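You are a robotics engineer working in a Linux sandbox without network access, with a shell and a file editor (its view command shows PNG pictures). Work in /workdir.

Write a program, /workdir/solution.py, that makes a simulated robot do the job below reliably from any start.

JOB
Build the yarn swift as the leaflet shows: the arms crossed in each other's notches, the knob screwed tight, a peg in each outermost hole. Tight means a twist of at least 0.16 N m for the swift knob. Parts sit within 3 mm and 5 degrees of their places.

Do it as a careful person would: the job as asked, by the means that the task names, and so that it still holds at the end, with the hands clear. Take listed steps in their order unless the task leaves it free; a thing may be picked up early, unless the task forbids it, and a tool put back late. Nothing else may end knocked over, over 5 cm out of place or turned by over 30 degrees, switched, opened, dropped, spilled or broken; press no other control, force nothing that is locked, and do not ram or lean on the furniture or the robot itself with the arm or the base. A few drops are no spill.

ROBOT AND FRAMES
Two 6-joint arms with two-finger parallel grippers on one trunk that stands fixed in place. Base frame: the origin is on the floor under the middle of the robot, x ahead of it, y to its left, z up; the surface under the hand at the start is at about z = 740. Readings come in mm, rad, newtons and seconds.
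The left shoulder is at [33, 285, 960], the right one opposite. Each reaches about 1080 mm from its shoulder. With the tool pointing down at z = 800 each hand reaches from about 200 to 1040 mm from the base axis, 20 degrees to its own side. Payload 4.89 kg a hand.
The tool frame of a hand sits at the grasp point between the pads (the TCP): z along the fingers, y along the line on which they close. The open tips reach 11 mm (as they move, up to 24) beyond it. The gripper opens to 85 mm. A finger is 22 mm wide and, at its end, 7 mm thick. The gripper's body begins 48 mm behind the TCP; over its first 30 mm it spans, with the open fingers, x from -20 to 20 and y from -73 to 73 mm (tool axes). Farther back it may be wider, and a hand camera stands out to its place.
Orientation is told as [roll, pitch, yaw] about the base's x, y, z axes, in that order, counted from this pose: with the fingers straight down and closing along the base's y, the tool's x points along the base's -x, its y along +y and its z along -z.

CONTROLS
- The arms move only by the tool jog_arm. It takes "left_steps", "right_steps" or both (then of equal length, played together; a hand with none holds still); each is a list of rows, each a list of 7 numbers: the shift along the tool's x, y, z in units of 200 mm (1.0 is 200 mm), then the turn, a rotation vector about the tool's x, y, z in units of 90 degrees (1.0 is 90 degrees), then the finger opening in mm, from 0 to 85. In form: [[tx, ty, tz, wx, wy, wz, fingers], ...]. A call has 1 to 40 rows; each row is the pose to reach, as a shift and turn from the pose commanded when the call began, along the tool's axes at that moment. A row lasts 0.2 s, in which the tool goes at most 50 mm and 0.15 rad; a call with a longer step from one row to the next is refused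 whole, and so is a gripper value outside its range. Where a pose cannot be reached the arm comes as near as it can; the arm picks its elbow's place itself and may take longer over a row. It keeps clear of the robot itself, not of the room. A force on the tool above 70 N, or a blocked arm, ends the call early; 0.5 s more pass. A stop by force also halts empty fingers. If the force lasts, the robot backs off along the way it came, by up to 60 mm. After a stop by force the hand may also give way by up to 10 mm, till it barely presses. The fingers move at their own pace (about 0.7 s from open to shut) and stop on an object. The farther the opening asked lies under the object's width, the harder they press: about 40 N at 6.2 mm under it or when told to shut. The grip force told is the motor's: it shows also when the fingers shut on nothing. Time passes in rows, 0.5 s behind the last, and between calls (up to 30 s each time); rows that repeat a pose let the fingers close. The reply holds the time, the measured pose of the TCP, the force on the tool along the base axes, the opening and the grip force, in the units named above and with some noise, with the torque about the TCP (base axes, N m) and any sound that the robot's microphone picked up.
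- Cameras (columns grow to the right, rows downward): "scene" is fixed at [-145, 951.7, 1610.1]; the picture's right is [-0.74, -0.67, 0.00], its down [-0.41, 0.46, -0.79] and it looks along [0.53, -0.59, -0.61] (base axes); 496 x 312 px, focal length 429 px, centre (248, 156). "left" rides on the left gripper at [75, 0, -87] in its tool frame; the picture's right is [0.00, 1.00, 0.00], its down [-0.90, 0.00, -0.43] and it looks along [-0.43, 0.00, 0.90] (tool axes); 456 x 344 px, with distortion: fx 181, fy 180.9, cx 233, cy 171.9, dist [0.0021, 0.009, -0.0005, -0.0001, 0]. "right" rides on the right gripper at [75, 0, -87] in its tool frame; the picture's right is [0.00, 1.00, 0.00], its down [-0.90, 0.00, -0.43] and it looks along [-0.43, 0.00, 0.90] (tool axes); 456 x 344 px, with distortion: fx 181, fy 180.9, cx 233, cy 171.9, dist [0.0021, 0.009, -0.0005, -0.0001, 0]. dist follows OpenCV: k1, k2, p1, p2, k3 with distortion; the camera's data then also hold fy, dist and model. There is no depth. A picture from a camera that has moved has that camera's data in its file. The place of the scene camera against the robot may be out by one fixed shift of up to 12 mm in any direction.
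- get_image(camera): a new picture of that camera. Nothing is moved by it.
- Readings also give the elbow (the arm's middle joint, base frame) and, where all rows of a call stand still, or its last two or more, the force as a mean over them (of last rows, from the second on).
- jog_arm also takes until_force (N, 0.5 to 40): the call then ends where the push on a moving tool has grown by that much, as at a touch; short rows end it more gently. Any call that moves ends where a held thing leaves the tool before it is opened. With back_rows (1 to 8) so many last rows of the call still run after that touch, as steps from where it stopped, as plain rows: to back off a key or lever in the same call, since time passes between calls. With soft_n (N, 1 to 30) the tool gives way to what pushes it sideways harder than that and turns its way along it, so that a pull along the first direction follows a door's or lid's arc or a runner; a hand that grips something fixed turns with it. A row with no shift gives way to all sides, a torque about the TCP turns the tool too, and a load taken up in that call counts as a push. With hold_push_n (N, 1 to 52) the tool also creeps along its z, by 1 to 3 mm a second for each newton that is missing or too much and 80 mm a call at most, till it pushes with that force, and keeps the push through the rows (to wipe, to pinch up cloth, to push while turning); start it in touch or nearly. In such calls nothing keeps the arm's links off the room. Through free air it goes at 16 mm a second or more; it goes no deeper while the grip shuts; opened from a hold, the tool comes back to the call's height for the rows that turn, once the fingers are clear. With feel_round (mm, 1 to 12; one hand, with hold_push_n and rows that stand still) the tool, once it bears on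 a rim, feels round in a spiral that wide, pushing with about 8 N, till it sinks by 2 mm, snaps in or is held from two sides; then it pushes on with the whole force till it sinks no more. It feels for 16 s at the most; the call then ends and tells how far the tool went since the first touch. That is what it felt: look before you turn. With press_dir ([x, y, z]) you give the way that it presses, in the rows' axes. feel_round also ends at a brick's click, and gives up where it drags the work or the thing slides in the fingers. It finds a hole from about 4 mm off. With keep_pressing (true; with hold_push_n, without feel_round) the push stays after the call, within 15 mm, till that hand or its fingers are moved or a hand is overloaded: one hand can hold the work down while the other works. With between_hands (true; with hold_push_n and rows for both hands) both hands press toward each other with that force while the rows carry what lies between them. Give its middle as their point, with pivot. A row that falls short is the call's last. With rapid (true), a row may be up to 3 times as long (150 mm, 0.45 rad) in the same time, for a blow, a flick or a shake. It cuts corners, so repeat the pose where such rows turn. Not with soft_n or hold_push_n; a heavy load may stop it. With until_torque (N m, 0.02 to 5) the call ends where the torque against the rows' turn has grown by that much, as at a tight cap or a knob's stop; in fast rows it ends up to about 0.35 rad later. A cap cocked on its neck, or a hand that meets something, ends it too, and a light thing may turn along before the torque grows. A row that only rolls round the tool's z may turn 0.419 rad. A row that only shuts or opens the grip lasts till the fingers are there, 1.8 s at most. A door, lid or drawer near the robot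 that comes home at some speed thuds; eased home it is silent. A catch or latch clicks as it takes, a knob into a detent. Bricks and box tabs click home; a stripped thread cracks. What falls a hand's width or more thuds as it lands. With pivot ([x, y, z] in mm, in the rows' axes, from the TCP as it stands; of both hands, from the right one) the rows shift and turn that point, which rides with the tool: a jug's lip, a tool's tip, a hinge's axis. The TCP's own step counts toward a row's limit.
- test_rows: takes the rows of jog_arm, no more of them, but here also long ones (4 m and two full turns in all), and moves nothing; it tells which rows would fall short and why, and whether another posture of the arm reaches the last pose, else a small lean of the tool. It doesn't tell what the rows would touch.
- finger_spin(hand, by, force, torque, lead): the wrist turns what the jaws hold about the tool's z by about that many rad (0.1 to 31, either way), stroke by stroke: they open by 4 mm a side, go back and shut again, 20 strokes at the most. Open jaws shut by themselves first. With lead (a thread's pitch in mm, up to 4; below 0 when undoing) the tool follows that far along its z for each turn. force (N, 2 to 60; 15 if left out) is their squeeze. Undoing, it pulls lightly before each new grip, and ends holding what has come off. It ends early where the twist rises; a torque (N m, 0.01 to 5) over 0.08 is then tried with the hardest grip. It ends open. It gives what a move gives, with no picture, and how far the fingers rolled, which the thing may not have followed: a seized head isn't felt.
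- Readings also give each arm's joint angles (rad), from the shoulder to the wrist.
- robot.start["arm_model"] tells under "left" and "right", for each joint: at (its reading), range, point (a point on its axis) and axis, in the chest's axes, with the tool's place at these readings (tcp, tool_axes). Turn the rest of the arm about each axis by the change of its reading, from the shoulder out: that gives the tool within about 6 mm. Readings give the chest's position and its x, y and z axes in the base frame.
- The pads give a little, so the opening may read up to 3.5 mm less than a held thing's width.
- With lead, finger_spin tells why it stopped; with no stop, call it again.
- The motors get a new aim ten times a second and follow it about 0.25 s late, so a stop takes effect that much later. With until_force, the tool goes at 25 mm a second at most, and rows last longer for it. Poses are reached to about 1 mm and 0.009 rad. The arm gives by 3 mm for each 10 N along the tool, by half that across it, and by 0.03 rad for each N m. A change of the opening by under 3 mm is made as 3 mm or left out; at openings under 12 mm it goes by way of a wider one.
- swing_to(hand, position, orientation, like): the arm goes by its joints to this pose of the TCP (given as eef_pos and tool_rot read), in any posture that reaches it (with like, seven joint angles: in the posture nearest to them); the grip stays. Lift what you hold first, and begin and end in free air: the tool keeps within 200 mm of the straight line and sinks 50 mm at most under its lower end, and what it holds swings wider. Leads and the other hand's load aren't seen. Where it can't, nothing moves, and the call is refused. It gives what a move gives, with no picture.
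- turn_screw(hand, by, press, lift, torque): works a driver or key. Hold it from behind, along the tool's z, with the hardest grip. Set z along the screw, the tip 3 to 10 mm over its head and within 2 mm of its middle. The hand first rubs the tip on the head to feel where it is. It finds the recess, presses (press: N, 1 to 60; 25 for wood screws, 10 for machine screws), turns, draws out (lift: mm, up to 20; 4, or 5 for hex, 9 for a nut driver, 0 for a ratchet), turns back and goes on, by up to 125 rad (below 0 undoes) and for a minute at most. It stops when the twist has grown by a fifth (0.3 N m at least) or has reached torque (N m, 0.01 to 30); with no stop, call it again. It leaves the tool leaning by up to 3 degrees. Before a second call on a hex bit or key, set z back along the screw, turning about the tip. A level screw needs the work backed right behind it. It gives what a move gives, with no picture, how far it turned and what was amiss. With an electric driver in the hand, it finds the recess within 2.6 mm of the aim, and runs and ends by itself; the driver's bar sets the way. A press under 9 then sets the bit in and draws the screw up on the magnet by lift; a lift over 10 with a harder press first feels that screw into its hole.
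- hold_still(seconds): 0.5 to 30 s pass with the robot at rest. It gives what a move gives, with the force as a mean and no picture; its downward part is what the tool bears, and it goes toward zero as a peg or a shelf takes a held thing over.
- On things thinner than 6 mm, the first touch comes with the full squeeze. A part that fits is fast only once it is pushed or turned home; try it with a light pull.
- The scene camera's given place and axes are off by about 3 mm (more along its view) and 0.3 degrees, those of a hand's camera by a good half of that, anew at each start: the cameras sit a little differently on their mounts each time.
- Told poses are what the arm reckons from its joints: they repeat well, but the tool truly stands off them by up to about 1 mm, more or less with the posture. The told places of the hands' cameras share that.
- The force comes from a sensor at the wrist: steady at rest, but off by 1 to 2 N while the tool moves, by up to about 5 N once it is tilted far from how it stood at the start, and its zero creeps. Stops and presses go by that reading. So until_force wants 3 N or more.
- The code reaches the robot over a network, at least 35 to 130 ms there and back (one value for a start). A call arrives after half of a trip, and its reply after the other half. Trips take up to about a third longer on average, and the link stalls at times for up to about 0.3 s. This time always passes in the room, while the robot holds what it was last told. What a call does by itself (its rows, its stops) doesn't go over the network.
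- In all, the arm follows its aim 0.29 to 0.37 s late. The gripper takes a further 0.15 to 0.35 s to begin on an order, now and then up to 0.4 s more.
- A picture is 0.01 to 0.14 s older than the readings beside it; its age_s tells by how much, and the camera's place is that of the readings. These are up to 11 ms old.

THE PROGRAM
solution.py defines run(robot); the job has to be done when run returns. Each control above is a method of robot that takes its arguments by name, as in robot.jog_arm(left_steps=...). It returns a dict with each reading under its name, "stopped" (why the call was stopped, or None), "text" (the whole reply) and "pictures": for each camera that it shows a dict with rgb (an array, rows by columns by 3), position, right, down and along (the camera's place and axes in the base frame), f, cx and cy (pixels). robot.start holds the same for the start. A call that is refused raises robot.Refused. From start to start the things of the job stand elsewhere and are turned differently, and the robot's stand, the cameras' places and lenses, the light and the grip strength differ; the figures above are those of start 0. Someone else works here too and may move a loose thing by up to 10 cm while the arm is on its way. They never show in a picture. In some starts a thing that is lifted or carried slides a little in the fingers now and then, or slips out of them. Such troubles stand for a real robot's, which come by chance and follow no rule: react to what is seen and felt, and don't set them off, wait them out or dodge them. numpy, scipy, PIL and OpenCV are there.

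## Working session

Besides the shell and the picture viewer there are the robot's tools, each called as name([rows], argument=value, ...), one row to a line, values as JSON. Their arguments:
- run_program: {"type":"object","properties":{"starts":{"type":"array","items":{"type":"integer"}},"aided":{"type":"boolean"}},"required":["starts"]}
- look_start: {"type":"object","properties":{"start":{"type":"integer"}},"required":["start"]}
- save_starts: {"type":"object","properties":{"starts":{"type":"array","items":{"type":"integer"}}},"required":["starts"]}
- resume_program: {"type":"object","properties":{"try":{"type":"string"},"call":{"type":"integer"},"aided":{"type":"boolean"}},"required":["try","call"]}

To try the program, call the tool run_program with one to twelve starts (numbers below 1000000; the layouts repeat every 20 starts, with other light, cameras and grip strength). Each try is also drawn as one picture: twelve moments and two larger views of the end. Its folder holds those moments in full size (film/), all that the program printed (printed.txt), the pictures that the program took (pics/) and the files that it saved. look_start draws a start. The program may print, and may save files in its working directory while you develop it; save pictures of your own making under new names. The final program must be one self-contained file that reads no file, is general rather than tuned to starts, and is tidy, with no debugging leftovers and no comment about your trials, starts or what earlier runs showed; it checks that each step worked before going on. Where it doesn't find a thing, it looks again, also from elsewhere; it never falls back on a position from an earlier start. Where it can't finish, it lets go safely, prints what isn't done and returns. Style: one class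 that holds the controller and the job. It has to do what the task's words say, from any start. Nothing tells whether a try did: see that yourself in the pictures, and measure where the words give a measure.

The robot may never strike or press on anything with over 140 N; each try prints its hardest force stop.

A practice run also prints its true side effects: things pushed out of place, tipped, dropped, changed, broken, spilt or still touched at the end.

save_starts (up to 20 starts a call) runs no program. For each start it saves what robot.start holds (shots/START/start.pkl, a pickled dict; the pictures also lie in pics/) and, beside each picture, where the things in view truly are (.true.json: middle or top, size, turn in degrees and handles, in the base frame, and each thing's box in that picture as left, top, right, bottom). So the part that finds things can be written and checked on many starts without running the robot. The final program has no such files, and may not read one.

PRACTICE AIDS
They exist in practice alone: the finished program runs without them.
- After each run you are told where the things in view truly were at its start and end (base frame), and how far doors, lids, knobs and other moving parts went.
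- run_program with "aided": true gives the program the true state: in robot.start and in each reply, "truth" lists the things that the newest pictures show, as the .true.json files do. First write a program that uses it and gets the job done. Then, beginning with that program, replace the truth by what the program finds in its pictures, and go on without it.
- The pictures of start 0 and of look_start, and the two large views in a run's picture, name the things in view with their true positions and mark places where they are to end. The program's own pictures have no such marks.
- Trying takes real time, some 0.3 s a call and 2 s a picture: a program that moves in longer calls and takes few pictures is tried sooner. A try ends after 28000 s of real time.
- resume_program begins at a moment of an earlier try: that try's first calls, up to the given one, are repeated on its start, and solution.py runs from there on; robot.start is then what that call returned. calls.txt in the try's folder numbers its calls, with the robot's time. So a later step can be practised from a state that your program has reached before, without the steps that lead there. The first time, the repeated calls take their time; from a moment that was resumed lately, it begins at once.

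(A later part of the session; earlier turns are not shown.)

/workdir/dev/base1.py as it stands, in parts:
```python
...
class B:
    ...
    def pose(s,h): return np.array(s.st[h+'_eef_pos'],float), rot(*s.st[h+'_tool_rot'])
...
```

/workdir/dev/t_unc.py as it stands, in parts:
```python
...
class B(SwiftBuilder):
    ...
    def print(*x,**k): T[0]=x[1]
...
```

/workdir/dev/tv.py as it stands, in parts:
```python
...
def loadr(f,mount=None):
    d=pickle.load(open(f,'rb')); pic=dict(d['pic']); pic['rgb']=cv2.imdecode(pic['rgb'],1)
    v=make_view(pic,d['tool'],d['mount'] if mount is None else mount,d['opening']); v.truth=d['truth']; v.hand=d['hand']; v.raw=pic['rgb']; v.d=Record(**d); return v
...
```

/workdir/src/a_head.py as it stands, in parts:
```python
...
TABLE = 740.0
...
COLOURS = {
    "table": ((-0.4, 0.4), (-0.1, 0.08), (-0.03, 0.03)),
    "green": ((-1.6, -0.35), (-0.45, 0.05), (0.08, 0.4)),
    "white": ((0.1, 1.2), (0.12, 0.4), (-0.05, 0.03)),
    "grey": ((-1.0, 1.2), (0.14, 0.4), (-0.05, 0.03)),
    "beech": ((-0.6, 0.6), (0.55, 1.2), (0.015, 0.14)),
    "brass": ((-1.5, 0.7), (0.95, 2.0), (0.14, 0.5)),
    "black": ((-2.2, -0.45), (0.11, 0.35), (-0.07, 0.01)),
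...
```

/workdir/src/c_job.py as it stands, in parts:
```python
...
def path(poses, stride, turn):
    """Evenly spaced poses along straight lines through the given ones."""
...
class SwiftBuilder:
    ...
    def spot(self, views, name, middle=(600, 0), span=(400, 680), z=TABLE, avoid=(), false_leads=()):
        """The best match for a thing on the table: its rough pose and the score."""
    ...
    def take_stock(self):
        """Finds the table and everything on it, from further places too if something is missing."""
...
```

```bash
cd /workdir && sed -n 760,1081p src/c_job.py
```

```text
        roll = pose_of(turn=(np.copysign(np.pi / 4, taking[1, 2]), 0, 0))
        self.travel(giver, downward(480, -side * PASSING_OFFSET, TABLE + 200, -side * np.pi / 2) @ roll)
        tool, back = self.measured(giver), pose_of((0, 0, -70))
        if not (self.move(taker, *self.route(taker, tool @ taking @ back), opening=65)
                and self.grip(taker, load.name, tool @ load.pose, tool @ taking)):
            raise Setback(f"the {load.name} could not be passed over")
        self.load[giver] = None
        self.move(giver, opening=55)
        self.move(giver, tool @ back)

    def release(self, hand):
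        load, self.load[hand] = self.load[hand], None
        self.at[load.name] = self.measured(hand) @ load.pose
        self.move(hand, opening=shape_of(load.name).width + WIDE_PLAY)
        self.move(hand, raised(self.aim[hand], 65))

    def free_room(self, sites, *ignored):
        """How far each of these places on the table is from all that stands there."""
        return cKDTree(np.vstack([self.clutter, self.obstacles(*ignored)[:, :2]])).query(sites)[0]

    def resting_place(self, hand, tilt):
        """A tool pose that lays the load at this tilt on a free place, where it can be grasped well again."""
        load = self.load[hand]
        shape, lean = shape_of(load.name), lean_of(load.name, load.pose)
        tool = downward(0, 0, 0, 0, np.clip(np.copysign(tilt, lean) - lean, -0.5, GREATEST_LEAN))
        tool = pose_of((-place(tool @ load.pose, shape.middle)[0], 0, -self.headroom(hand, tool))) @ tool
        regrasps = grasps(load.name, tool @ load.pose)
        regrasp = regrasps[awkwardness(load.name, tool @ load.pose, regrasps).argmin()]
        yaws = WRIST_YAWS[::2] if not tilt else (-0.5, 0, 0.5) if lean > 0 else (-2.1, 2.1)
        sites = lattice(np.arange(320, 760, 30), np.arange(-510, 511, 30), [0])[:, :2]
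        costs = (110 - np.minimum(self.free_room(sites), self.inset(sites))).clip(0)
        costs += np.max([strain(user, sites, 140) + (360 - spans(user, sites)[0]).clip(0) for user in (hand, usual_hand(load.name))], axis=0) / 2
        costs += 0.03 * np.linalg.norm(sites - self.aim[hand][:2, 3], axis=1)
        order, points = np.argsort(costs)[:40], self.obstacles()
        stands = [level(*sites[index], 0, yaw) for index in order for yaw in yaws]
        room = self.rooms(hand, [stand @ regrasp for stand in stands], points, shape.width + WIDE_PLAY)
        costs = np.repeat(costs[order], len(yaws)) + crowding(room - 10)
        return self.choose(hand, [stand @ tool for stand in stands], points, 30, costs)[0]

    def put_down(self, hand):
        """Lays the load down as nearly upright as the hand can lean; an upright peg goes back to the block."""
        load = self.load[hand]
        name, tilts, lean = load.name, shape_of(load.name).tilts, abs(lean_of(load.name, load.pose))
        if name in PEGS and lean < 0.5:
            goals = [self.socket(name) @ level(0, 0, 0, yaw) @ inverse(load.pose) for yaw in WRIST_YAWS]
            goal, _ = self.choose(hand, goals, self.obstacles("block"), 30)
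        else:
            goal = self.resting_place(hand, next((tilt for tilt in tilts if lean - tilt < GREATEST_LEAN + 0.05), tilts[-1]))
        self.travel(hand, raised(goal, 30))
        self.feel(hand, raised(goal, -2), 4)
        self.release(hand)
        if name not in self.in_block():
            self.astray.add(name)

    # ---- the steps

    def plan(self, movable):
        """Chooses the foot's place and the lower arm's direction so that the cross has room."""
        here = self.at["foot"][:2, 3]
        steps = np.arange(-260, 261, 10) if movable else [0]
        sites = here + lattice(steps, steps, [0])[:, :2]
        moves = np.linalg.norm(sites - here, axis=1)
        cost = (moves > 0) * (30 + 0.15 * moves + 4 * (100 - self.free_room(sites, "foot")).clip(0))
        cost += 4 * strain("left", sites, 50)

        def nearness(name, margin, direction):
            points = place(self.at[name], shape_of(name).bulk)
            points = points[np.abs(points[:, 2] - TABLE - 60) < 10] if name == "leaflet" else points
            offset = np.unique(np.round(points[:, :2] / 10), axis=0) * 10 - sites[:, None]
            along, across = np.abs(offset @ direction), offset @ (-direction[1], direction[0])
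            room = np.hypot((along - 165).clip(0), across).min(1)
            return (margin - room).clip(0) + 0.02 * (2 * margin - room).clip(0)

        def exposure(ends):
            return 3 * strain("right", ends, 10) + 0.4 * (50 - self.inset(ends)).clip(0)

        margins = {"leaflet": 55, "knob": 55, "washer": 55, **dict.fromkeys(PEGS, 65)}
        yaws = np.radians(np.arange(0, 180, 5))
        directions = np.c_[np.cos(yaws), np.sin(yaws)]
        bars = np.array([sum(2 * nearness(name, margin, direction) for name, margin in margins.items())
                         + sum(exposure(sites + side * PEG_RADIUS * direction) for side in (-1, 1)) for direction in directions])
        total = cost + bars + np.roll(bars, len(yaws) // 2, axis=0) + [3 * nearness("upper", 45, direction) for direction in directions]
        turn, site = np.unravel_index(total.argmin(), total.shape)
        print("plan", np.round(here), np.round(sites[site]), np.degrees(yaws[turn]), round(total.min(), 1))
        self.direction = yaws[turn]
        return sites[site]

    def stand_foot(self):
        """Calibrates both cameras on the foot and stands it where the cross has room."""
        for hand in HANDS:
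            if hand not in self.calibrated:
                self.calibrate(hand)
            site = self.plan(movable=True)
            if np.linalg.norm(site - self.at["foot"][:2, 3]) > 5:
                carrier = "left" if hand == "left" else self.hand_for("foot")
                self.pick(carrier, "foot")
                goals = [level(*site, TABLE, yaw) @ inverse(self.load[carrier].pose) for yaw in WRIST_YAWS]
                goal, _ = self.choose(carrier, goals, self.obstacles(), 20)
                self.travel(carrier, raised(goal, 16))
                self.feel(carrier, raised(goal, -1), 8)
                self.release(carrier)
                self.locate(carrier, "foot")

    def seat(self, name):
        """The pose that a part is to have on the swift."""
        if name in PEGS:
            carrier, side = self.holes[name]
            return level(*place(self.at[carrier], (side * PEG_RADIUS, 0, 18 - PEG_DEPTH)))
        yaw = self.direction if name == "lower" else yaw_of(self.at["lower"]) + np.pi / 2 if name == "upper" else 0
        return level(*self.at["foot"][:2, 3], TABLE + SEATS[name], yaw)

    def carrier(self, name):
        """The arm whose direction decides a part's seat, if any."""
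        return self.holes[name][0] if name in PEGS else "lower" if name == "upper" else None

    def find_swift(self, hand, view, arm):
        """Measures the foot, and an arm on it if one is named; looks from higher up if they have moved."""
        for attempt in range(3):
            foot_seen = self.find_foot(view)
            if self.find_arm(view, arm) if arm and (foot_seen or not attempt) else foot_seen:
                return
            self.move(hand, raised(self.aim[hand], max(0, 1000 - self.aim[hand][2, 3])))
            view = self.check_load(hand) if self.load[hand] else self.look(hand)
            rough = self.spot([view], "foot", self.at["foot"][:2, 3], 150)
            if rough.score > 0.3:
                self.note("foot", rough.pose)
        self.astray.add("foot")
        raise Setback("the swift is not where it was")

    def seatings(self, name, held):
        """The tool poses that would bring a held part to its seat."""
        if name in ARMS:
            return [self.seat(name) @ level(0, 0, 0, flip) @ inverse(held) for flip in (0, np.pi)]
        tool = self.seat(name) @ inverse(held)
        return [self.seat(name) @ level(0, 0, 0, yaw - yaw_of(tool)) @ inverse(held) for yaw in WRIST_YAWS]

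    def hiding(self, tool):
        """A cost for a tool pose at a peg hole that grows as the gripper comes between the camera and the hub."""
        ahead = place(inverse(level(*tool[:3, 3], yaw_of(tool))), self.at["foot"][:3, 3])[0] / PEG_RADIUS
        return 30 * max(ahead - 0.15, 0) + 4 * max(-ahead - 0.6, 0)

    def insert(self, hand):
        """Lowers the load onto its seat by touch, aiming anew by a picture for each try."""
        load = self.load[hand]
        name = load.name
        height = PEG_DEPTH + 9 if name in PEGS else SPINDLE_TOP + 6 - SEATS[name]
        force, allowed = (4, 3) if name in PEGS else (6, 2) if name == "knob" else (10, 4)
        nudges = [(0, 0), (0, 0), (1.2, 0), (-1.2, 0), (2.4, 0), (-2.4, 0), (0, 1), (0, -1)]
        for _ in range(12):
            goals = self.seatings(name, load.pose)
            costs = np.array([self.hiding(goal) for goal in goals]) if name in PEGS else 0.0
            goal, _ = self.choose(hand, goals, self.obstacles("foot", "bush", "washer", *ARMS * (name not in ARMS)), height + 40, costs)
            self.travel(hand, raised(goal, height))
            view = self.check_load(hand)
            if load.quality < 0.8 * shape_of(name).quality:
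                raise Setback(f"the {name} was not made out in the fingers")
            self.find_swift(hand, view, self.carrier(name))
            goal = min(self.seatings(name, load.pose), key=lambda pose: abs(yaw_of(pose) - yaw_of(goal)))
            print("correction", np.round(raised(goal, height)[:3, 3] - self.aim[hand][:3, 3], 1))
            if distance(raised(goal, height), self.aim[hand]) > 5:
                continue
            goal = pose_of(place(level(0, 0, 0, yaw_of(goal)), (*nudges.pop(0), 0))) @ goal
            self.move(hand, raised(goal, height))
            for _ in range(1 if name in PEGS else 3):
                short = self.feel(hand, raised(goal, -1.5), force) - 1.5
                print("short", round(short, 1), self.reading[hand + "_ft_force"], bool(self.reading["stopped"]))
                if not allowed <= short < height - 11:
                    break
            if short < allowed and (name not in PEGS or self.in_hole(hand, name)):
                return
            self.move(hand, raised(self.aim[hand], height - short), stride=10)
            if not nudges:
                break
        raise Setback(f"the {name} would not go into its place")

    def in_hole(self, hand, peg):
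        """Whether a lowered peg went into its hole rather than pushing the arm's end down."""
        carrier, side = self.holes[peg]
        view = self.without(self.look(hand), self.done - {"foot", "bush", carrier})
        pose = view.tool @ self.load[hand].pose
        found = fit([masked(view, SHAPES["peg"].pieces, pose)], SHAPES[carrier], self.at[carrier], (0.7, 0.7, 0.4, 0.01, 0.03, 0.02), 6)
        offset = place(inverse(found.pose) @ pose, (0, 0, 0)) - (side * PEG_RADIUS, 0, 18 - PEG_DEPTH)
        print("in hole", np.round(offset, 1), round(found.quality, 2))
        return found.quality > 0.6 and np.linalg.norm(offset[:2]) < 4 and offset[2] < 6

    def count_pegs(self):
        """Looks which holes hold a peg; the pegs that are still to come get the other ones."""
        hand = self.nearest_hand(self.at["foot"][:2, 3])
        views = self.circle(hand, *self.at["foot"][:2, 3], [(yaw, 290, 0) for yaw in (1.3, -1.3, 0)])
        self.find_swift(hand, self.look(hand), "upper")
        filled = [self.holes[peg] for peg in PEGS if shows_peg(views, self.seat(peg))]
        print("pegs counted", len(filled))
        self.holes = dict(zip(PEGS, sorted(self.holes.values(), key=lambda hole: hole not in filled)))
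        for peg in PEGS:
            if self.holes[peg] in filled:
                self.note(peg, self.seat(peg))
                self.done.add(peg)
            elif peg in self.done:
                self.astray.add(peg)
                self.done.remove(peg)

    def sits(self, hand, name, height=None):
        """Checks in a picture, or a second one, that a part sits on its seat."""
        shape = shape_of(name)
        for turn in (0, 1.2):
            seat, yaw = self.seat(name), yaw_of(self.aim[hand])
            over = place(seat, shape.hold * UP + UP * (shape.depth + 65))
            goals = [downward(*over, wrapped(yaw + side * turn)) for side in (-1, 1)] + [downward(*over)]
            self.travel(hand, self.choose(hand, goals, self.obstacles(name), 0, np.array([0, 0, 30]))[0])
            view = self.look(hand)
            self.find_swift(hand, masked(view, shape.pieces, seat), self.carrier(name))
            seat = self.seat(name) if height is None else level(*seat[:2, 3], TABLE + height)
            found = fit([view], shape, seat, (1.5, 1.5, 3, 0.02, 0.02, 0.02), 4)
            offset = (found.pose - seat)[:3, 3]
            print(name, "sits", np.round(offset, 1), round(np.degrees(tilt_of(found.pose)), 1), round(found.quality, 2))
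            if found.quality > 0.85 * shape.quality and np.linalg.norm(offset[:2]) < 3 and abs(offset[2]) < 3.6 and tilt_of(found.pose) < 0.08:
                self.note(name, level(*seat[:3, 3], yaw_of(found.pose)))
                return True
        return False

    def add(self, name, again):
        """Fetches a part and puts it on its seat."""
        if name in self.astray:
            if np.linalg.norm((self.at[name] - self.seat(name))[:2, 3]) < 12 and self.sits(usual_hand(name), name):
                return
            self.search(name)
        if name == "lower":
            self.plan(movable=False)
        hand = self.hand_for(name)
        if name in PEGS:
            self.turn_cross(hand, lambda turn: -strain(hand, (self.swing(turn) @ self.seat(name))[:2, 3], 30 * again))
        self.pick(hand, name)
        while name in ARMS and quarters_of(DOWN @ self.load[hand].pose) and well_held(name, self.load[hand].pose):
            self.pass_over(hand)
            hand = other_hand(hand)
        if name != self.next_step() or not well_held(name, self.load[hand].pose):
            raise Setback(f"the {name} has to be laid down first")
        self.insert(hand)
        self.release(hand)
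        if not self.sits(hand, name):
            self.astray.add(name)
            raise Setback(f"the {name} does not sit on its seat")

    def tighten(self):
        """Screws the knob down till the twist rises, and checks that it has gone home."""
        hand, shape = "right", SHAPES["knob"]
        x, y, z = self.at["knob"][:3, 3]
        grip = shape.hold[2] + shape.depth
        self.travel(hand, downward(x, y, z + grip + 40), shape.width + WIDE_PLAY)
        self.feel(hand, downward(x, y, z + grip), 6)
        rolled = 0.0
        while rolled < 50:
            self.reading = self.robot.finger_spin(hand=hand, by=8.4 if rolled < 30 else 4.2, force=15, torque=KNOB_TORQUE, lead=THREAD_PITCH)
            self.aim[hand], self.opening[hand] = self.measured(hand), self.reading[hand + "_opening"]
            rolled += self.reading["fingers rolled"]
            reason = self.reading["stopped"] or ""
            print("spin", round(rolled, 1), self.reading[hand + "_eef_pos"], self.reading[hand + "_tool_rot"], reason)
            if reason:
                break
            height = max(z - rolled * THREAD_PITCH / (2 * np.pi), TABLE + KNOB_HOME)
            self.move(hand, downward(x, y, height + grip, yaw_of(self.aim[hand])))
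        self.move(hand, opening=shape.width + WIDE_PLAY)
        self.move(hand, raised(self.aim[hand], 65))
        if not self.sits(hand, "knob", KNOB_HOME):
            if not self.sits(hand, "knob", (KNOB_HOME + SEATS["knob"]) / 2 + 1):
                self.done.remove("knob")
                self.astray.add("knob")
            raise Setback("the knob has not gone home")
        if "torque asked" not in reason:
            raise Setback("the knob is not tight")
        self.find_swift(hand, self.look(hand), "upper")
        holes = [(carrier, side) for carrier in ARMS for side in (-1, 1)]
        holes.sort(key=lambda hole: -distance(self.at[hole[0]] @ pose_of((hole[1] * PEG_RADIUS, 0, 0)), self.at["block"]))
        self.holes = dict(zip(PEGS, holes))

    def do(self, step, again):
        for hand in HANDS:
            if self.load[hand]:
                self.put_down(hand)
        if self.clutter is None:
            self.take_stock()
        if "foot" in self.astray:
            self.search("foot")
        if step == "last look" or step in PEGS and again:
            self.count_pegs()
            if step != self.next_step():
                return
        if step == "foot":
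            self.stand_foot()
        elif step == "tightening":
            self.tighten()
        elif step != "last look":
            self.add(step, again)
        self.done.add(step)

    def next_step(self):
        return next((step for step in STEPS if step not in self.done), None)

    def build(self):
        tries = []
        while step := self.next_step():
            if tries.count(step) == TRIES:
                print("Stopped. Not done:", ", ".join(step for step in STEPS if step not in self.done))
                break
            try:
                self.do(step, step in tries)
            except (Setback, self.robot.Refused) as trouble:
                print("SETBACK", step, trouble)
            tries.append(step)
        for hand in HANDS:
            try:
                if self.load[hand]:
                    self.put_down(hand)
            except (Setback, self.robot.Refused):
                if self.load[hand]:
                    self.feel(hand, raised(self.aim[hand], -self.headroom(hand, self.aim[hand])), 4)
                    self.release(hand)
            self.park(hand)


def run(robot):
    SwiftBuilder(robot).build()
```

```bash
cd /workdir && cat dev/t_stock.py && cat dev/t_marg.py && cat dev/tv.py
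```

```text
import sys; exec(open('/workdir/dev/tv.py').read())
import re
NAME={'bush':'bearing bush','washer':'brass washer','knob':'swift knob','foot':'swift foot','block':'yarn peg block'}
class B(SwiftBuilder):
    def survey(s,*a): return s.V
for d in sorted(sum((glob.glob(f'/workdir/runs/{p}*') for p in sys.argv[1:]),[])):
    if not os.path.exists(d+'/v004.pkl'): continue
    b=B.__new__(B); b.V=[loadr(f'{d}/v{n:03d}.pkl') for n in range(1,5)]; b.astray=set(); b.done=set()
    if 'survey' not in b.V[0].d.who: continue
    b.take_stock(); T={t['name']:t for v in b.V[::-1] for t in v.truth or []}
    out=[]
    for n,N in NAME.items():
        z=TABLE+16*(n=='washer'); a=b.spot(b.V,n,z=z); c=b.spot(b.V,n,z=z,false_leads=[a.pose[:2,3]])
        ok=np.linalg.norm(a.pose[:2,3]-T[N]['centre'][:2])<12 if N in T else None
        out.append(f"{n[:2]} {'WRONG ' if ok is not None and not ok else ''}{a.score:.2f}/{c.score:.2f}"+(f"@{c.pose[0,3]:.0f},{c.pose[1,3]:.0f}" if c.score>.6 else ''))
    L=b.at.pop('leaflet'); sh=SHAPES['leaflet']; f=match(b.V,sh.pattern,sh.yaws,(600,0),np.array((400,680)),TABLE,cell=3.0); sc=f.score.ravel()
    near=(abs(f.places[:,0]-L[0,3])<60)&(abs(f.places[:,1]-L[1,3])<120); okp=(f.places[:,0]<b.wall-150)&(b.inset(f.places)>30)
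    e=(place(L,(104,0,0))[:2]-T['leaflet']['centre'][:2]).round() if 'leaflet' in T else ''
    print(d[14:],'wall',int(b.wall),'leaf',int(L[0,3]),e,f'{sc[near].max():.2f}/{sc[~near&okp].max():.2f}',*out,flush=True)
import sys,glob,re,collections,numpy as np
Q=collections.defaultdict(list)
for pat in sys.argv[1:]:
  for f in sorted(glob.glob(f'/workdir/runs/{pat}*/log.txt')):
    run=f.split('/')[-2]; step=''
    for l in open(f):
        l=re.sub(r'v\d+[lr]c\d+ ','',l).strip()
        if l.startswith('--'): step=l.split()[1]
        m=re.match(r'(\w+)( \d)? (measured|seen|sits|identified) .* ([\d.]+)$',l)
        if m: Q[m.group(1)+' '+m.group(3)].append((float(m.group(4)),run))
        m=re.match(r'(\w+)( \d)? in hand \[.*?\] ([\d.]+) .* ([\d.]+)$',l)
        if m: Q[m.group(1)+' in hand'].append((max(float(m.group(3)),float(m.group(4))),run))
        m=re.match(r'in hole .* ([\d.]+)$',l)
        if m: Q['in hole'].append((float(m.group(1)),run))
        m=re.match(r'short (\S+)',l)
        if m: Q['short '+step].append((-float(m.group(1)),run))
for k in sorted(Q):
    v=sorted(Q[k]); print(k.ljust(18),len(v),'med',np.median([a for a,_ in v]),[(a,r[-3:]) for a,r in v[:6]])
import sys,pickle,glob,numpy as np,cv2
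exec(open('/workdir/src/a_head.py').read())
import os
exec(open('/workdir/src/b_shapes.py').read()); exec(open('/workdir/src/c_job.py').read())
def toolpose(st,h):
    P=np.eye(4); P[:3,:3]=Rotation.from_euler('xyz',st[h+'_tool_rot']).as_matrix(); P[:3,3]=st[h+'_eef_pos']; return P@DOWN
def loadv(f):
    d=pickle.load(open(f,'rb')); pic=d['pic']; st=d['st']; C=camera_pose(pic)
    h=min(('left','right'),key=lambda h:np.linalg.norm(C[:3,3]-st[h+'_eef_pos']))
    T=toolpose(st,h); v=make_view(pic,T,inverse(T)@C,st[h+'_opening']); v.truth=d['truth']; v.hand=h; v.raw=pic['rgb']; return v
def overlay(v,items,S=4,box=None,edges=True):
    im=cv2.resize(v.raw,None,fx=S,fy=S,interpolation=cv2.INTER_CUBIC); allp=[]
    for shape,pose in items:
        e=find_edges(v,shape,pose,2); pts,px,n=outline(v,shape,pose); allp.append(px)
        for p,q,w in zip(px,e.pixels,e.weight):
            cv2.circle(im,tuple(np.round((p+.5)*S-.5).astype(int).tolist()),1,(255,0,0),-1)
            if edges and w>.3: cv2.circle(im,tuple(np.round((q+.5)*S-.5).astype(int).tolist()),1,(0,255,0),-1)
    if box:
        c=(np.vstack(allp).min(0)+np.vstack(allp).max(0))/2*S if len(np.vstack(allp)) else np.array([900,700])
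        im=cv2.getRectSubPix(im,(box,box),(float(round(c[0])),float(round(c[1]))))
    return im
def sheet(ims,cols,f='/workdir/dev/a.png'):
    ims=list(ims)
    while len(ims)%cols: ims.append(ims[0]*0)
    cv2.imwrite(f,np.vstack([np.hstack(ims[i:i+cols]) for i in range(0,len(ims),cols)])[...,::-1])
def loadr(f,mount=None):
    d=pickle.load(open(f,'rb')); pic=dict(d['pic']); pic['rgb']=cv2.imdecode(pic['rgb'],1)
    v=make_view(pic,d['tool'],d['mount'] if mount is None else mount,d['opening']); v.truth=d['truth']; v.hand=d['hand']; v.raw=pic['rgb']; v.d=Record(**d); return v
def loadp(f,told,mount):
    d=pickle.load(open(f,'rb')); pic=d['pic']; st=d['st']; C=camera_pose(pic)
    h=min(('left','right'),key=lambda h:np.linalg.norm(C[:3,3]-st[h+'_eef_pos']))
    v=make_view(pic,C@inverse(told),mount,st[h+'_opening']); v.truth=d['truth']; v.hand=h; v.raw=pic['rgb']; return v
```

```bash
cd /workdir && cp src/a_head.py dev/a_head_030.py && cp src/b_shapes.py dev/b_shapes_030.py && cp src/c_job.py dev/c_job_030.py && cat > dev/t_brass.py <<'EOF'
import sys; exec(open('/workdir/dev/tv.py').read())
class B(SwiftBuilder):
    def survey(s,*a): return s.V
opts=[((-1.5, 0.7), (0.95, 2.0), (0.14, 0.5)),((-1.5, 0.7), (0.8, 2.0), (0.14, 0.5)),((-1.5, 0.7), (0.65, 2.0), (0.14, 0.5)),((-1.5, 0.7), (0.65, 2.0), (0.16, 0.5))]
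R=[]
for d in sorted(sum((glob.glob(f'/workdir/runs/{p}*') for p in sys.argv[1:]),[])):
    if not os.path.exists(d+'/v004.pkl'): continue
    b=B.__new__(B); b.V=[loadr(f'{d}/v{n:03d}.pkl') for n in range(1,5)]; b.astray=set(); b.done=set()
    if 'survey' not in b.V[0].d.who: continue
    COLOURS['brass']=opts[0]
    b.take_stock(); T={t['name']:t for v in b.V[::-1] for t in v.truth or []}
    out=[]; r=[]
    for o in opts:
        COLOURS['brass']=o
        z=TABLE+16; a=b.spot(b.V,'washer',z=z); c=b.spot(b.V,'washer',z=z,false_leads=[a.pose[:2,3]])
        ok=np.linalg.norm(a.pose[:2,3]-T['brass washer']['centre'][:2])<12 if 'brass washer' in T else None
        out.append(f"{'WRONG ' if ok is not None and not ok else ''}{a.score:.2f}/{c.score:.2f}"); r.append((a.score,c.score))
    R.append(r); print(d[14:],*out,flush=True)
R=np.array(R); print(R[:,:,0].min(0),R[:,:,1].max(0),(R[:,:,0]-R[:,:,1]).min(0))
EOF
(python3 dev/t_brass.py 022 029 > dev/o1.txt &) ; timeout 560 python3 dev/t_brass.py 024 030 > dev/o2.txt; sleep 5; cat dev/o1.txt dev/o2.txt
```

```text
022_start80 0.96/0.06 0.96/0.06 0.96/0.06 0.90/0.04
022_start82 0.96/0.09 0.96/0.10 0.96/0.10 0.90/0.06
022_start83 0.96/0.06 0.96/0.06 0.96/0.06 0.91/0.04
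022_start84 0.99/0.09 0.99/0.09 0.99/0.09 0.97/0.05
022_start85 0.97/0.07 0.97/0.07 0.97/0.07 0.94/0.04
022_start86 0.99/0.07 0.99/0.07 0.99/0.07 0.97/0.05
022_start87 0.99/0.06 0.99/0.06 0.99/0.06 0.97/0.04
022_start88 0.97/0.05 0.97/0.05 0.97/0.05 0.92/0.03
022_start89 0.99/0.07 0.99/0.07 0.99/0.07 0.96/0.05
022_start90 0.97/0.07 0.97/0.07 0.97/0.07 0.93/0.05
022_start98 0.93/0.05 0.97/0.05 0.97/0.05 0.93/0.04
022_start99 0.81/0.06 0.98/0.06 0.99/0.06 0.97/0.04
029_start113 1.00/0.05 1.00/0.05 1.00/0.05 0.99/0.04
029_start114 1.00/0.03 1.00/0.03 1.00/0.03 0.99/0.01
029_start115 0.99/0.06 0.99/0.07 0.99/0.07 0.97/0.04
029_start116 0.97/0.05 0.97/0.05 0.97/0.05 0.92/0.03
029_start62 0.98/0.06 0.98/0.06 0.98/0.06 0.93/0.03
029_start66 1.00/0.05 1.00/0.05 1.00/0.05 0.98/0.03
029_start67 0.98/0.07 0.98/0.07 0.98/0.07 0.95/0.04
029_start71 0.98/0.04 0.98/0.04 0.98/0.04 0.94/0.02
029_start78 0.87/0.07 0.98/0.07 0.99/0.07 0.95/0.05
029_start79 0.53/0.06 0.82/0.06 0.99/0.06 0.98/0.04
[0.53278935 0.81972599 0.95647466 0.90188235] [0.09434258 0.09560659 0.09560794 0.05925912] [0.47105391 0.75588714 0.86086672 0.84262323]
024_start100 0.95/0.05 0.95/0.05 0.95/0.05 0.90/0.03
024_start101 0.99/0.01 0.99/0.01 0.99/0.01 0.96/0.00
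024_start102 0.89/0.05 0.89/0.05 0.89/0.05 0.81/0.02
024_start103 0.96/0.08 0.96/0.08 0.96/0.08 0.90/0.06
024_start104 0.98/0.05 0.98/0.05 0.98/0.05 0.95/0.03
024_start105 0.97/0.07 0.97/0.07 0.97/0.07 0.93/0.04
024_start106 1.00/0.07 1.00/0.07 1.00/0.07 0.98/0.05
024_start107 0.99/0.08 0.99/0.08 0.99/0.08 0.98/0.06
024_start108 0.98/0.06 0.98/0.06 0.98/0.06 0.95/0.04
024_start109 0.99/0.05 0.99/0.05 0.99/0.05 0.95/0.03
024_start110 0.95/0.05 0.95/0.05 0.95/0.05 0.90/0.03
024_start111 0.98/0.06 0.98/0.06 0.98/0.06 0.95/0.03
030_start113 1.00/0.06 1.00/0.06 1.00/0.06 0.99/0.05
030_start114 1.00/0.03 1.00/0.03 1.00/0.03 0.99/0.01
030_start120 0.95/0.08 0.95/0.08 0.95/0.08 0.92/0.06
030_start121 0.99/0.07 0.99/0.07 0.99/0.07 0.96/0.05
030_start123 0.98/0.06 0.98/0.06 0.98/0.06 0.95/0.03
030_start124 0.99/0.04 0.99/0.04 0.99/0.04 0.97/0.01
030_start125 0.95/0.09 0.95/0.09 0.95/0.09 0.91/0.06
030_start128 0.98/0.03 0.98/0.03 0.98/0.03 0.95/0.01
030_start129 0.98/0.04 0.98/0.04 0.98/0.04 0.94/0.02
030_start137 0.99/0.07 0.99/0.07 0.99/0.07 0.96/0.05
030_start67 0.98/0.06 0.98/0.06 0.98/0.06 0.95/0.04
030_start78 0.86/0.07 0.98/0.07 0.99/0.07 0.95/0.05
[0.86165905 0.8905651  0.8905651  0.8068772 ] [0.08767622 0.08785547 0.08785516 0.06065073] [0.78854933 0.8400646  0.84006557 0.79140175]
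```

```bash
cd /workdir && grep -n "peg 1\|peg 3\|SETBACK\|DROP" runs/030_start123/log.txt | cut -c1-260 | sed -n 1,70p
```

```text
50:  DROP washer 3 10
51:SETBACK washer the washer is not in the fingers
69:  DROP knob 3 11
70:SETBACK knob the knob is not in the fingers
79:SETBACK knob the knob has to be laid down first
118:-- peg 1 t 677.1 call 780
123:  DROP peg 1 2 13
124:SETBACK peg 1 the peg 1 is not in the fingers
125:-- peg 1 t 698.0 call 796
130:peg 1 searched near [621. -43. 740.] 0.98
131:v79rc825 v80rc829 v81rc833 peg 1 identified [623.1 -94.7 746.6] [-0.07  1.    0.02] 0.99
133:grasp [617.   2. 766.] 1.64 0.75 -0.6 v82rc838 peg 1 measured [622.8 -95.4 746.6] 0.95
135:v83rc845 peg 1 measured [622.7 -95.3 746.6] 0.92
136:SETBACK peg 1 the fingers did not get hold of the peg 1
137:-- peg 1 t 760.0 call 848
142:peg 1 searched near [619. -37. 740.] 0.97
143:v90rc877 v91rc881 v92rc885 peg 1 identified [622.9 -94.9 746.4] [-0.07  1.    0.02] 0.97
145:grasp [616.   2. 766.] 1.64 0.75 -0.7 v93rc890 peg 1 measured [623.  -95.2 746.4] 0.92
147:SETBACK peg 1 there is no room to grasp the peg 1
148:-- peg 1 t 812.4 call 895
153:peg 1 searched near [619. -39. 740.] 0.98
154:v100rc924 v101rc928 v102rc932 peg 1 identified [623.1 -94.8 746.1] [-0.07  1.    0.02] 0.97
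156:grasp [617.   2. 766.] 1.64 0.75 -0.7 v103rc937 peg 1 measured [623.  -94.9 746.1] 0.96
158:v104rc944 peg 1 measured [622.9 -95.1 746.1] 0.95
160:SETBACK peg 1 the peg 1 has to be laid down first
161:-- peg 1 t 879.3 call 949
166:peg 1 searched near [ 597. -300.  740.] 0.96
167:v111rc984 v112rc988 v113rc992 peg 1 identified [ 538.4 -299.7  746.2] [ 1.   -0.01  0.02] 1.0
169:grasp [ 604. -300.  766.] -0.01 0.75 41.7 v114rc997 peg 1 measured [ 538.1 -299.8  746.2] 1.0
170:grasp [ 603. -300.  766.] -0.0 0.75 41.2 v115rc1000 peg 1 measured [ 538.9 -299.5  746.2] 0.99
173:SETBACK peg 1 the peg 1 is not in the fingers
174:-- peg 1 t 948.8 call 1008
179:peg 1 searched near [471.  76. 740.] 0.98
180:v122lc1039 v123lc1043 v124lc1047 peg 1 identified [416.9  88.8 747.5] [ 0.97 -0.25  0.02] 0.94
182:grasp [475.  74. 766.] -0.25 1.55 -4.4 v125rc1054 peg 1 measured [417.5  88.4 747.5] 0.89
184:v126rc1104 peg 1 measured [417.5  88.8 747.5] 0.94
185:SETBACK peg 1 the fingers did not get hold of the peg 1
186:-- peg 1 t 1020.4 call 1107
191:peg 1 searched near [472.  75. 740.] 0.98
192:v133lc1134 v134lc1138 v135lc1142 peg 1 identified [417.2  88.9 748.6] [ 0.97 -0.25  0.02] 0.89
194:grasp [475.  74. 771.] -0.25 1.55 -4.8 v136rc1149 peg 1 measured [417.7  89.1 748.6] 0.84
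202:grasp [445.  82. 766.] -0.25 1.55 -2.8 v140rc1213 peg 1 measured [416.8  89.2 748.6] 0.92
210:grasp [444.  82. 766.] -0.26 1.55 -1.9 v144rc1278 peg 1 measured [417.3  88.8 748.6] 0.99
212:v145rc1328 peg 1 measured [417.2  89.3 748.6] 0.99
213:SETBACK peg 1 the fingers did not get hold of the peg 1
214:-- peg 1 t 1129.4 call 1331
219:peg 1 searched near [469.  75. 740.] 0.96
220:v152lc1358 v153lc1362 v154lc1366 peg 1 identified [417.1  88.9 747.5] [ 0.97 -0.25  0.02] 0.94
222:grasp [463.  77. 768.] -0.25 1.95 -3.0 v155rc1373 peg 1 measured [417.7  88.7 747.5] 0.99
224:SETBACK peg 1 there is no room to grasp the peg 1
225:Stopped. Not done: peg 1, peg 2, peg 3, last look
```

```bash
cd /workdir && sed -i 's/"brass": ((-1.5, 0.7), (0.95, 2.0), (0.14, 0.5))/"brass": ((-1.5, 0.7), (0.65, 2.0), (0.14, 0.5))/' src/a_head.py && sed -n 161,213p runs/030_start123/log.txt | cut -c1-240; cat dev/t_show2.py; python3 dev/t_show2.py 030_start123:119 030_start123:120 030_start123:122 030_start123:125
```

```text
-- peg 1 t 879.3 call 949
v105lc961 v106lc965 v107lc969 v108lc970 foot seen [508.4 145.4] 1.0
upper seen [0.9 0.3 0.1] -0.1 0.93
shares [1. 1.] shares [0. 0.] shares [0. 0. 0.] shares [0.   0.07 0.04] pegs counted 1
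v109rc976 v110rc980 upper seen [ 0.3 -0.3 -0.1] 0.3 0.94
peg 1 searched near [ 597. -300.  740.] 0.96
v111rc984 v112rc988 v113rc992 peg 1 identified [ 538.4 -299.7  746.2] [ 1.   -0.01  0.02] 1.0
turn cross 0.0 3.0 3.0
grasp [ 604. -300.  766.] -0.01 0.75 41.7 v114rc997 peg 1 measured [ 538.1 -299.8  746.2] 1.0
grasp [ 603. -300.  766.] -0.0 0.75 41.2 v115rc1000 peg 1 measured [ 538.9 -299.5  746.2] 0.99
draw out [0. 0. 0.]
  !! 1008 jog_arm t 948.8 ['heard: thud', 'stopped in row 13 (right hand): the held thing left the tool; the commanded pose is now the measured one']
SETBACK peg 1 the peg 1 is not in the fingers
-- peg 1 t 948.8 call 1008
v116lc1014 v117lc1018 v118lc1022 v119lc1023 foot seen [509.2 146.2] 0.95
upper seen [ 0.4 -0.5  0. ] -0.3 0.94
shares [1. 1.] shares [0. 0.] shares [0. 0. 0.] shares [0.01 0.1  0.05] pegs counted 1
v120rc1029 v121rc1033 upper seen [ 0.9 -0.4 -0.1] -0.1 0.98
peg 1 searched near [471.  76. 740.] 0.98
v122lc1039 v123lc1043 v124lc1047 peg 1 identified [416.9  88.8 747.5] [ 0.97 -0.25  0.02] 0.94
turn cross 0.0 3.0 3.0
grasp [475.  74. 766.] -0.25 1.55 -4.4 v125rc1054 peg 1 measured [417.5  88.4 747.5] 0.89
grasp [476.  73. 766.] -0.25 1.55 -4.0 turn cross 0.0 -84.1 -84.1
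v126rc1104 peg 1 measured [417.5  88.8 747.5] 0.94
SETBACK peg 1 the fingers did not get hold of the peg 1
-- peg 1 t 1020.4 call 1107
v127lc1113 v128lc1117 v129lc1121 v130lc1122 foot seen [508.9 146. ] 0.95
upper seen [ 0.5 -0.5  0.1] 0.1 0.93
shares [1. 1.] shares [0. 0.] shares [0. 0. 0.] shares [0.   0.06 0.06] pegs counted 1
v131lc1126 v132lc1130 upper seen [ 0.8  0.  -0. ] -0.0 0.99
peg 1 searched near [472.  75. 740.] 0.98
v133lc1134 v134lc1138 v135lc1142 peg 1 identified [417.2  88.9 748.6] [ 0.97 -0.25  0.02] 0.89
turn cross 0.0 3.0 3.0
grasp [475.  74. 771.] -0.25 1.55 -4.8 v136rc1149 peg 1 measured [417.7  89.1 748.6] 0.84
grasp [476.  74. 771.] -0.25 1.55 -4.9 turn cross -0.1 -86.9 -85.3
v137rc1200 foot seen [509.9 146.2] 0.93
upper seen [ 0.2 -0.2  0. ] -0.3 1.0
v138rc1203 foot seen [510.  146.3] 0.91
upper seen [ 0.1 -0.2  0.1] 0.0 1.0
v139rc1209 foot seen [509.7 146. ] 0.94
upper seen [0.1 0.1 0.1] 2.4 0.98
grasp [445.  82. 766.] -0.25 1.55 -2.8 v140rc1213 peg 1 measured [416.8  89.2 748.6] 0.92
grasp [444.  82. 766.] -0.26 1.55 -2.6 turn cross -0.4 -83.7 -83.0
v141rc1265 foot seen [509.5 145.9] 0.93
upper seen [-0.  -0.2  0.1] 0.0 0.99
v142rc1268 foot seen [509.9 145.8] 0.93
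upper seen [-0.  -0.1  0.1] -0.1 0.99
v143rc1274 foot seen [510.  145.5] 0.94
upper seen [-0.1  0.3 -0. ] 3.2 0.98
grasp [444.  82. 766.] -0.26 1.55 -1.9 v144rc1278 peg 1 measured [417.3  88.8 748.6] 0.99
grasp [444.  82. 766.] -0.26 1.55 -1.6 turn cross 0.0 -81.7 -81.7
v145rc1328 peg 1 measured [417.2  89.3 748.6] 0.99
SETBACK peg 1 the fingers did not get hold of the peg 1
import sys; exec(open('/workdir/dev/tv.py').read())
ims=[]
for a in sys.argv[1:]:
    r,n=a.split(':'); v=loadr(glob.glob(f'/workdir/runs/{r}/v{int(n):03d}.pkl')[0]); d=v.d
    items=[(shape_of(k),p) for k,p in d.at.items() if shape_of(k).pieces and k not in d.astray]
    if d.load: items.append((shape_of(d.load['name']),d.tool@d.load['pose']))
    S=1.3; im=cv2.resize(v.raw,None,fx=S,fy=S,interpolation=cv2.INTER_CUBIC)
    for sh,p in items:
        try:
            for q in outline(v,sh,p)[1][::2]: im[int((q[1]+.5)*S),int((q[0]+.5)*S)]=(255,0,0)
        except Exception as e: pass
    cv2.putText(im,a,(5,18),0,.6,(255,255,0),2); ims.append(im)
sheet(ims,3)
```

View /workdir/dev/a.png

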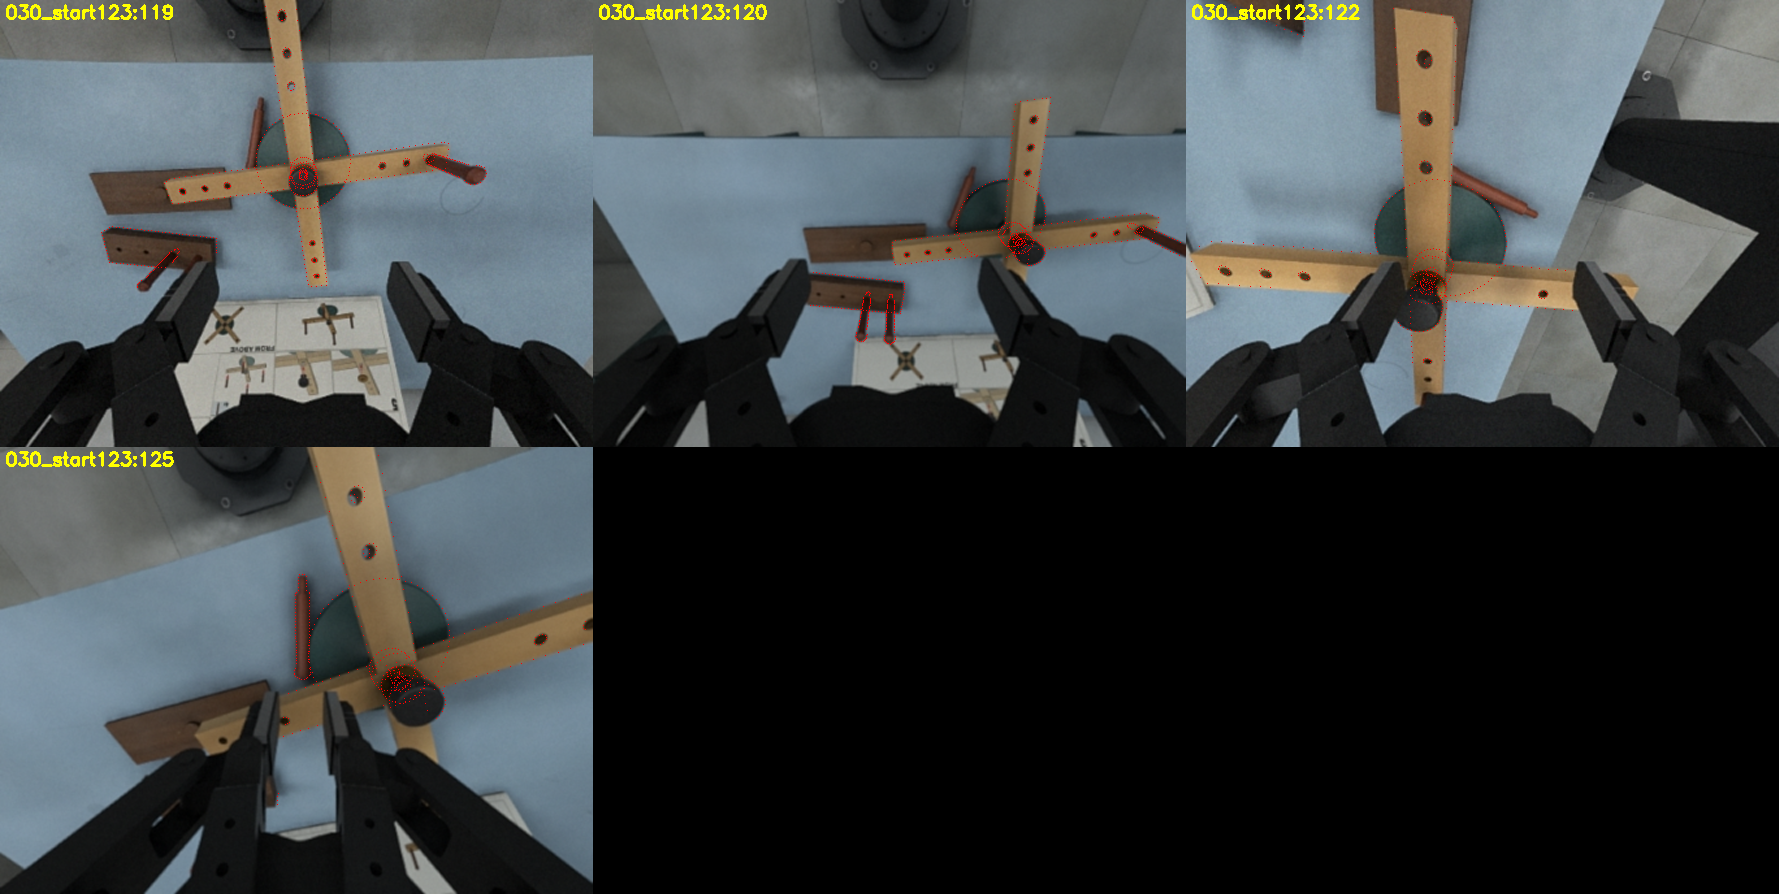

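```bash
cd /workdir && python3 - <<'EOF'
import re
for f in ('src/b_shapes.py','src/c_job.py'):
    L=open(f).read().split('\n'); out=[]; cont=False
    for l in L:
        s=l.strip()
        if cont or (s.startswith('print(') and 'Stopped' not in s):
            depth=(depth if cont else 0)+l.count('(')-l.count(')'); cont=depth>0
            l+='  #D'
        out.append(l)
    open(f,'w').write('\n'.join(out))
EOF
cat > mk.sh <<'EOF'
#!/bin/sh
cd /workdir
if [ "$1" = dev ]; then
  cat src/a_head.py src/b_shapes.py src/c_job.py > solution.py
  [ -n "$2" ] && echo "_DROP = lambda rng: $2" >> solution.py
  cat dev/hook.py >> solution.py
else
  cat src/a_head.py src/b_shapes.py src/c_job.py | grep -v '  #D$' > solution.py
fi
python3 -m py_compile solution.py && wc -l solution.py
EOF
python3 -c "import black" ; python3 -c "import pyflakes"; python3 -c "import pycodestyle"; python3 --version
for f in src/*.py; do grep -v '  #D$' $f | awk -v f=$f 'length>120{n++} END{print f,n}'; done; grep -n '' src/a_head.py src/b_shapes.py src/c_job.py | grep -v '  #D$' | awk -F: '{s=$0; sub(/^[^:]*:[^:]*:/,"",s); if(length(s)>120) print $1":"$2" "length(s)}' | tr '\n' ' '
```

```text
Python 3.13.15
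src/a_head.py 2
src/b_shapes.py 2
src/c_job.py 29
src/a_head.py:147 127 src/a_head.py:246 121 src/b_shapes.py:72 133 src/b_shapes.py:92 123 src/c_job.py:189 135 src/c_job.py:244 126 src/c_job.py:267 127 src/c_job.py:271 129 src/c_job.py:358 146 src/c_job.py:381 144 src/c_job.py:383 136 src/c_job.py:388 130 src/c_job.py:404 143 src/c_job.py:423 130 src/c_job.py:492 142 src/c_job.py:505 121 src/c_job.py:507 130 src/c_job.py:538 127 src/c_job.py:546 123 src/c_job.py:560 130 src/c_job.py:599 124 src/c_job.py:600 134 src/c_job.py:630 143 src/c_job.py:649 122 src/c_job.py:791 145 src/c_job.py:807 124 src/c_job.py:840 129 src/c_job.py:841 136 src/c_job.py:911 136 src/c_job.py:940 136 src/c_job.py:975 143 src/c_job.py:1012 141 src/c_job.py:1032 122 Traceback (most recent call last):
  File "<string>", line 1, in <module>
    import black
ModuleNotFoundError: No module named 'black'
Traceback (most recent call last):
  File "<string>", line 1, in <module>
    import pyflakes
ModuleNotFoundError: No module named 'pyflakes'
Traceback (most recent call last):
  File "<string>", line 1, in <module>
    import pycodestyle
ModuleNotFoundError: No module named 'pycodestyle'
```

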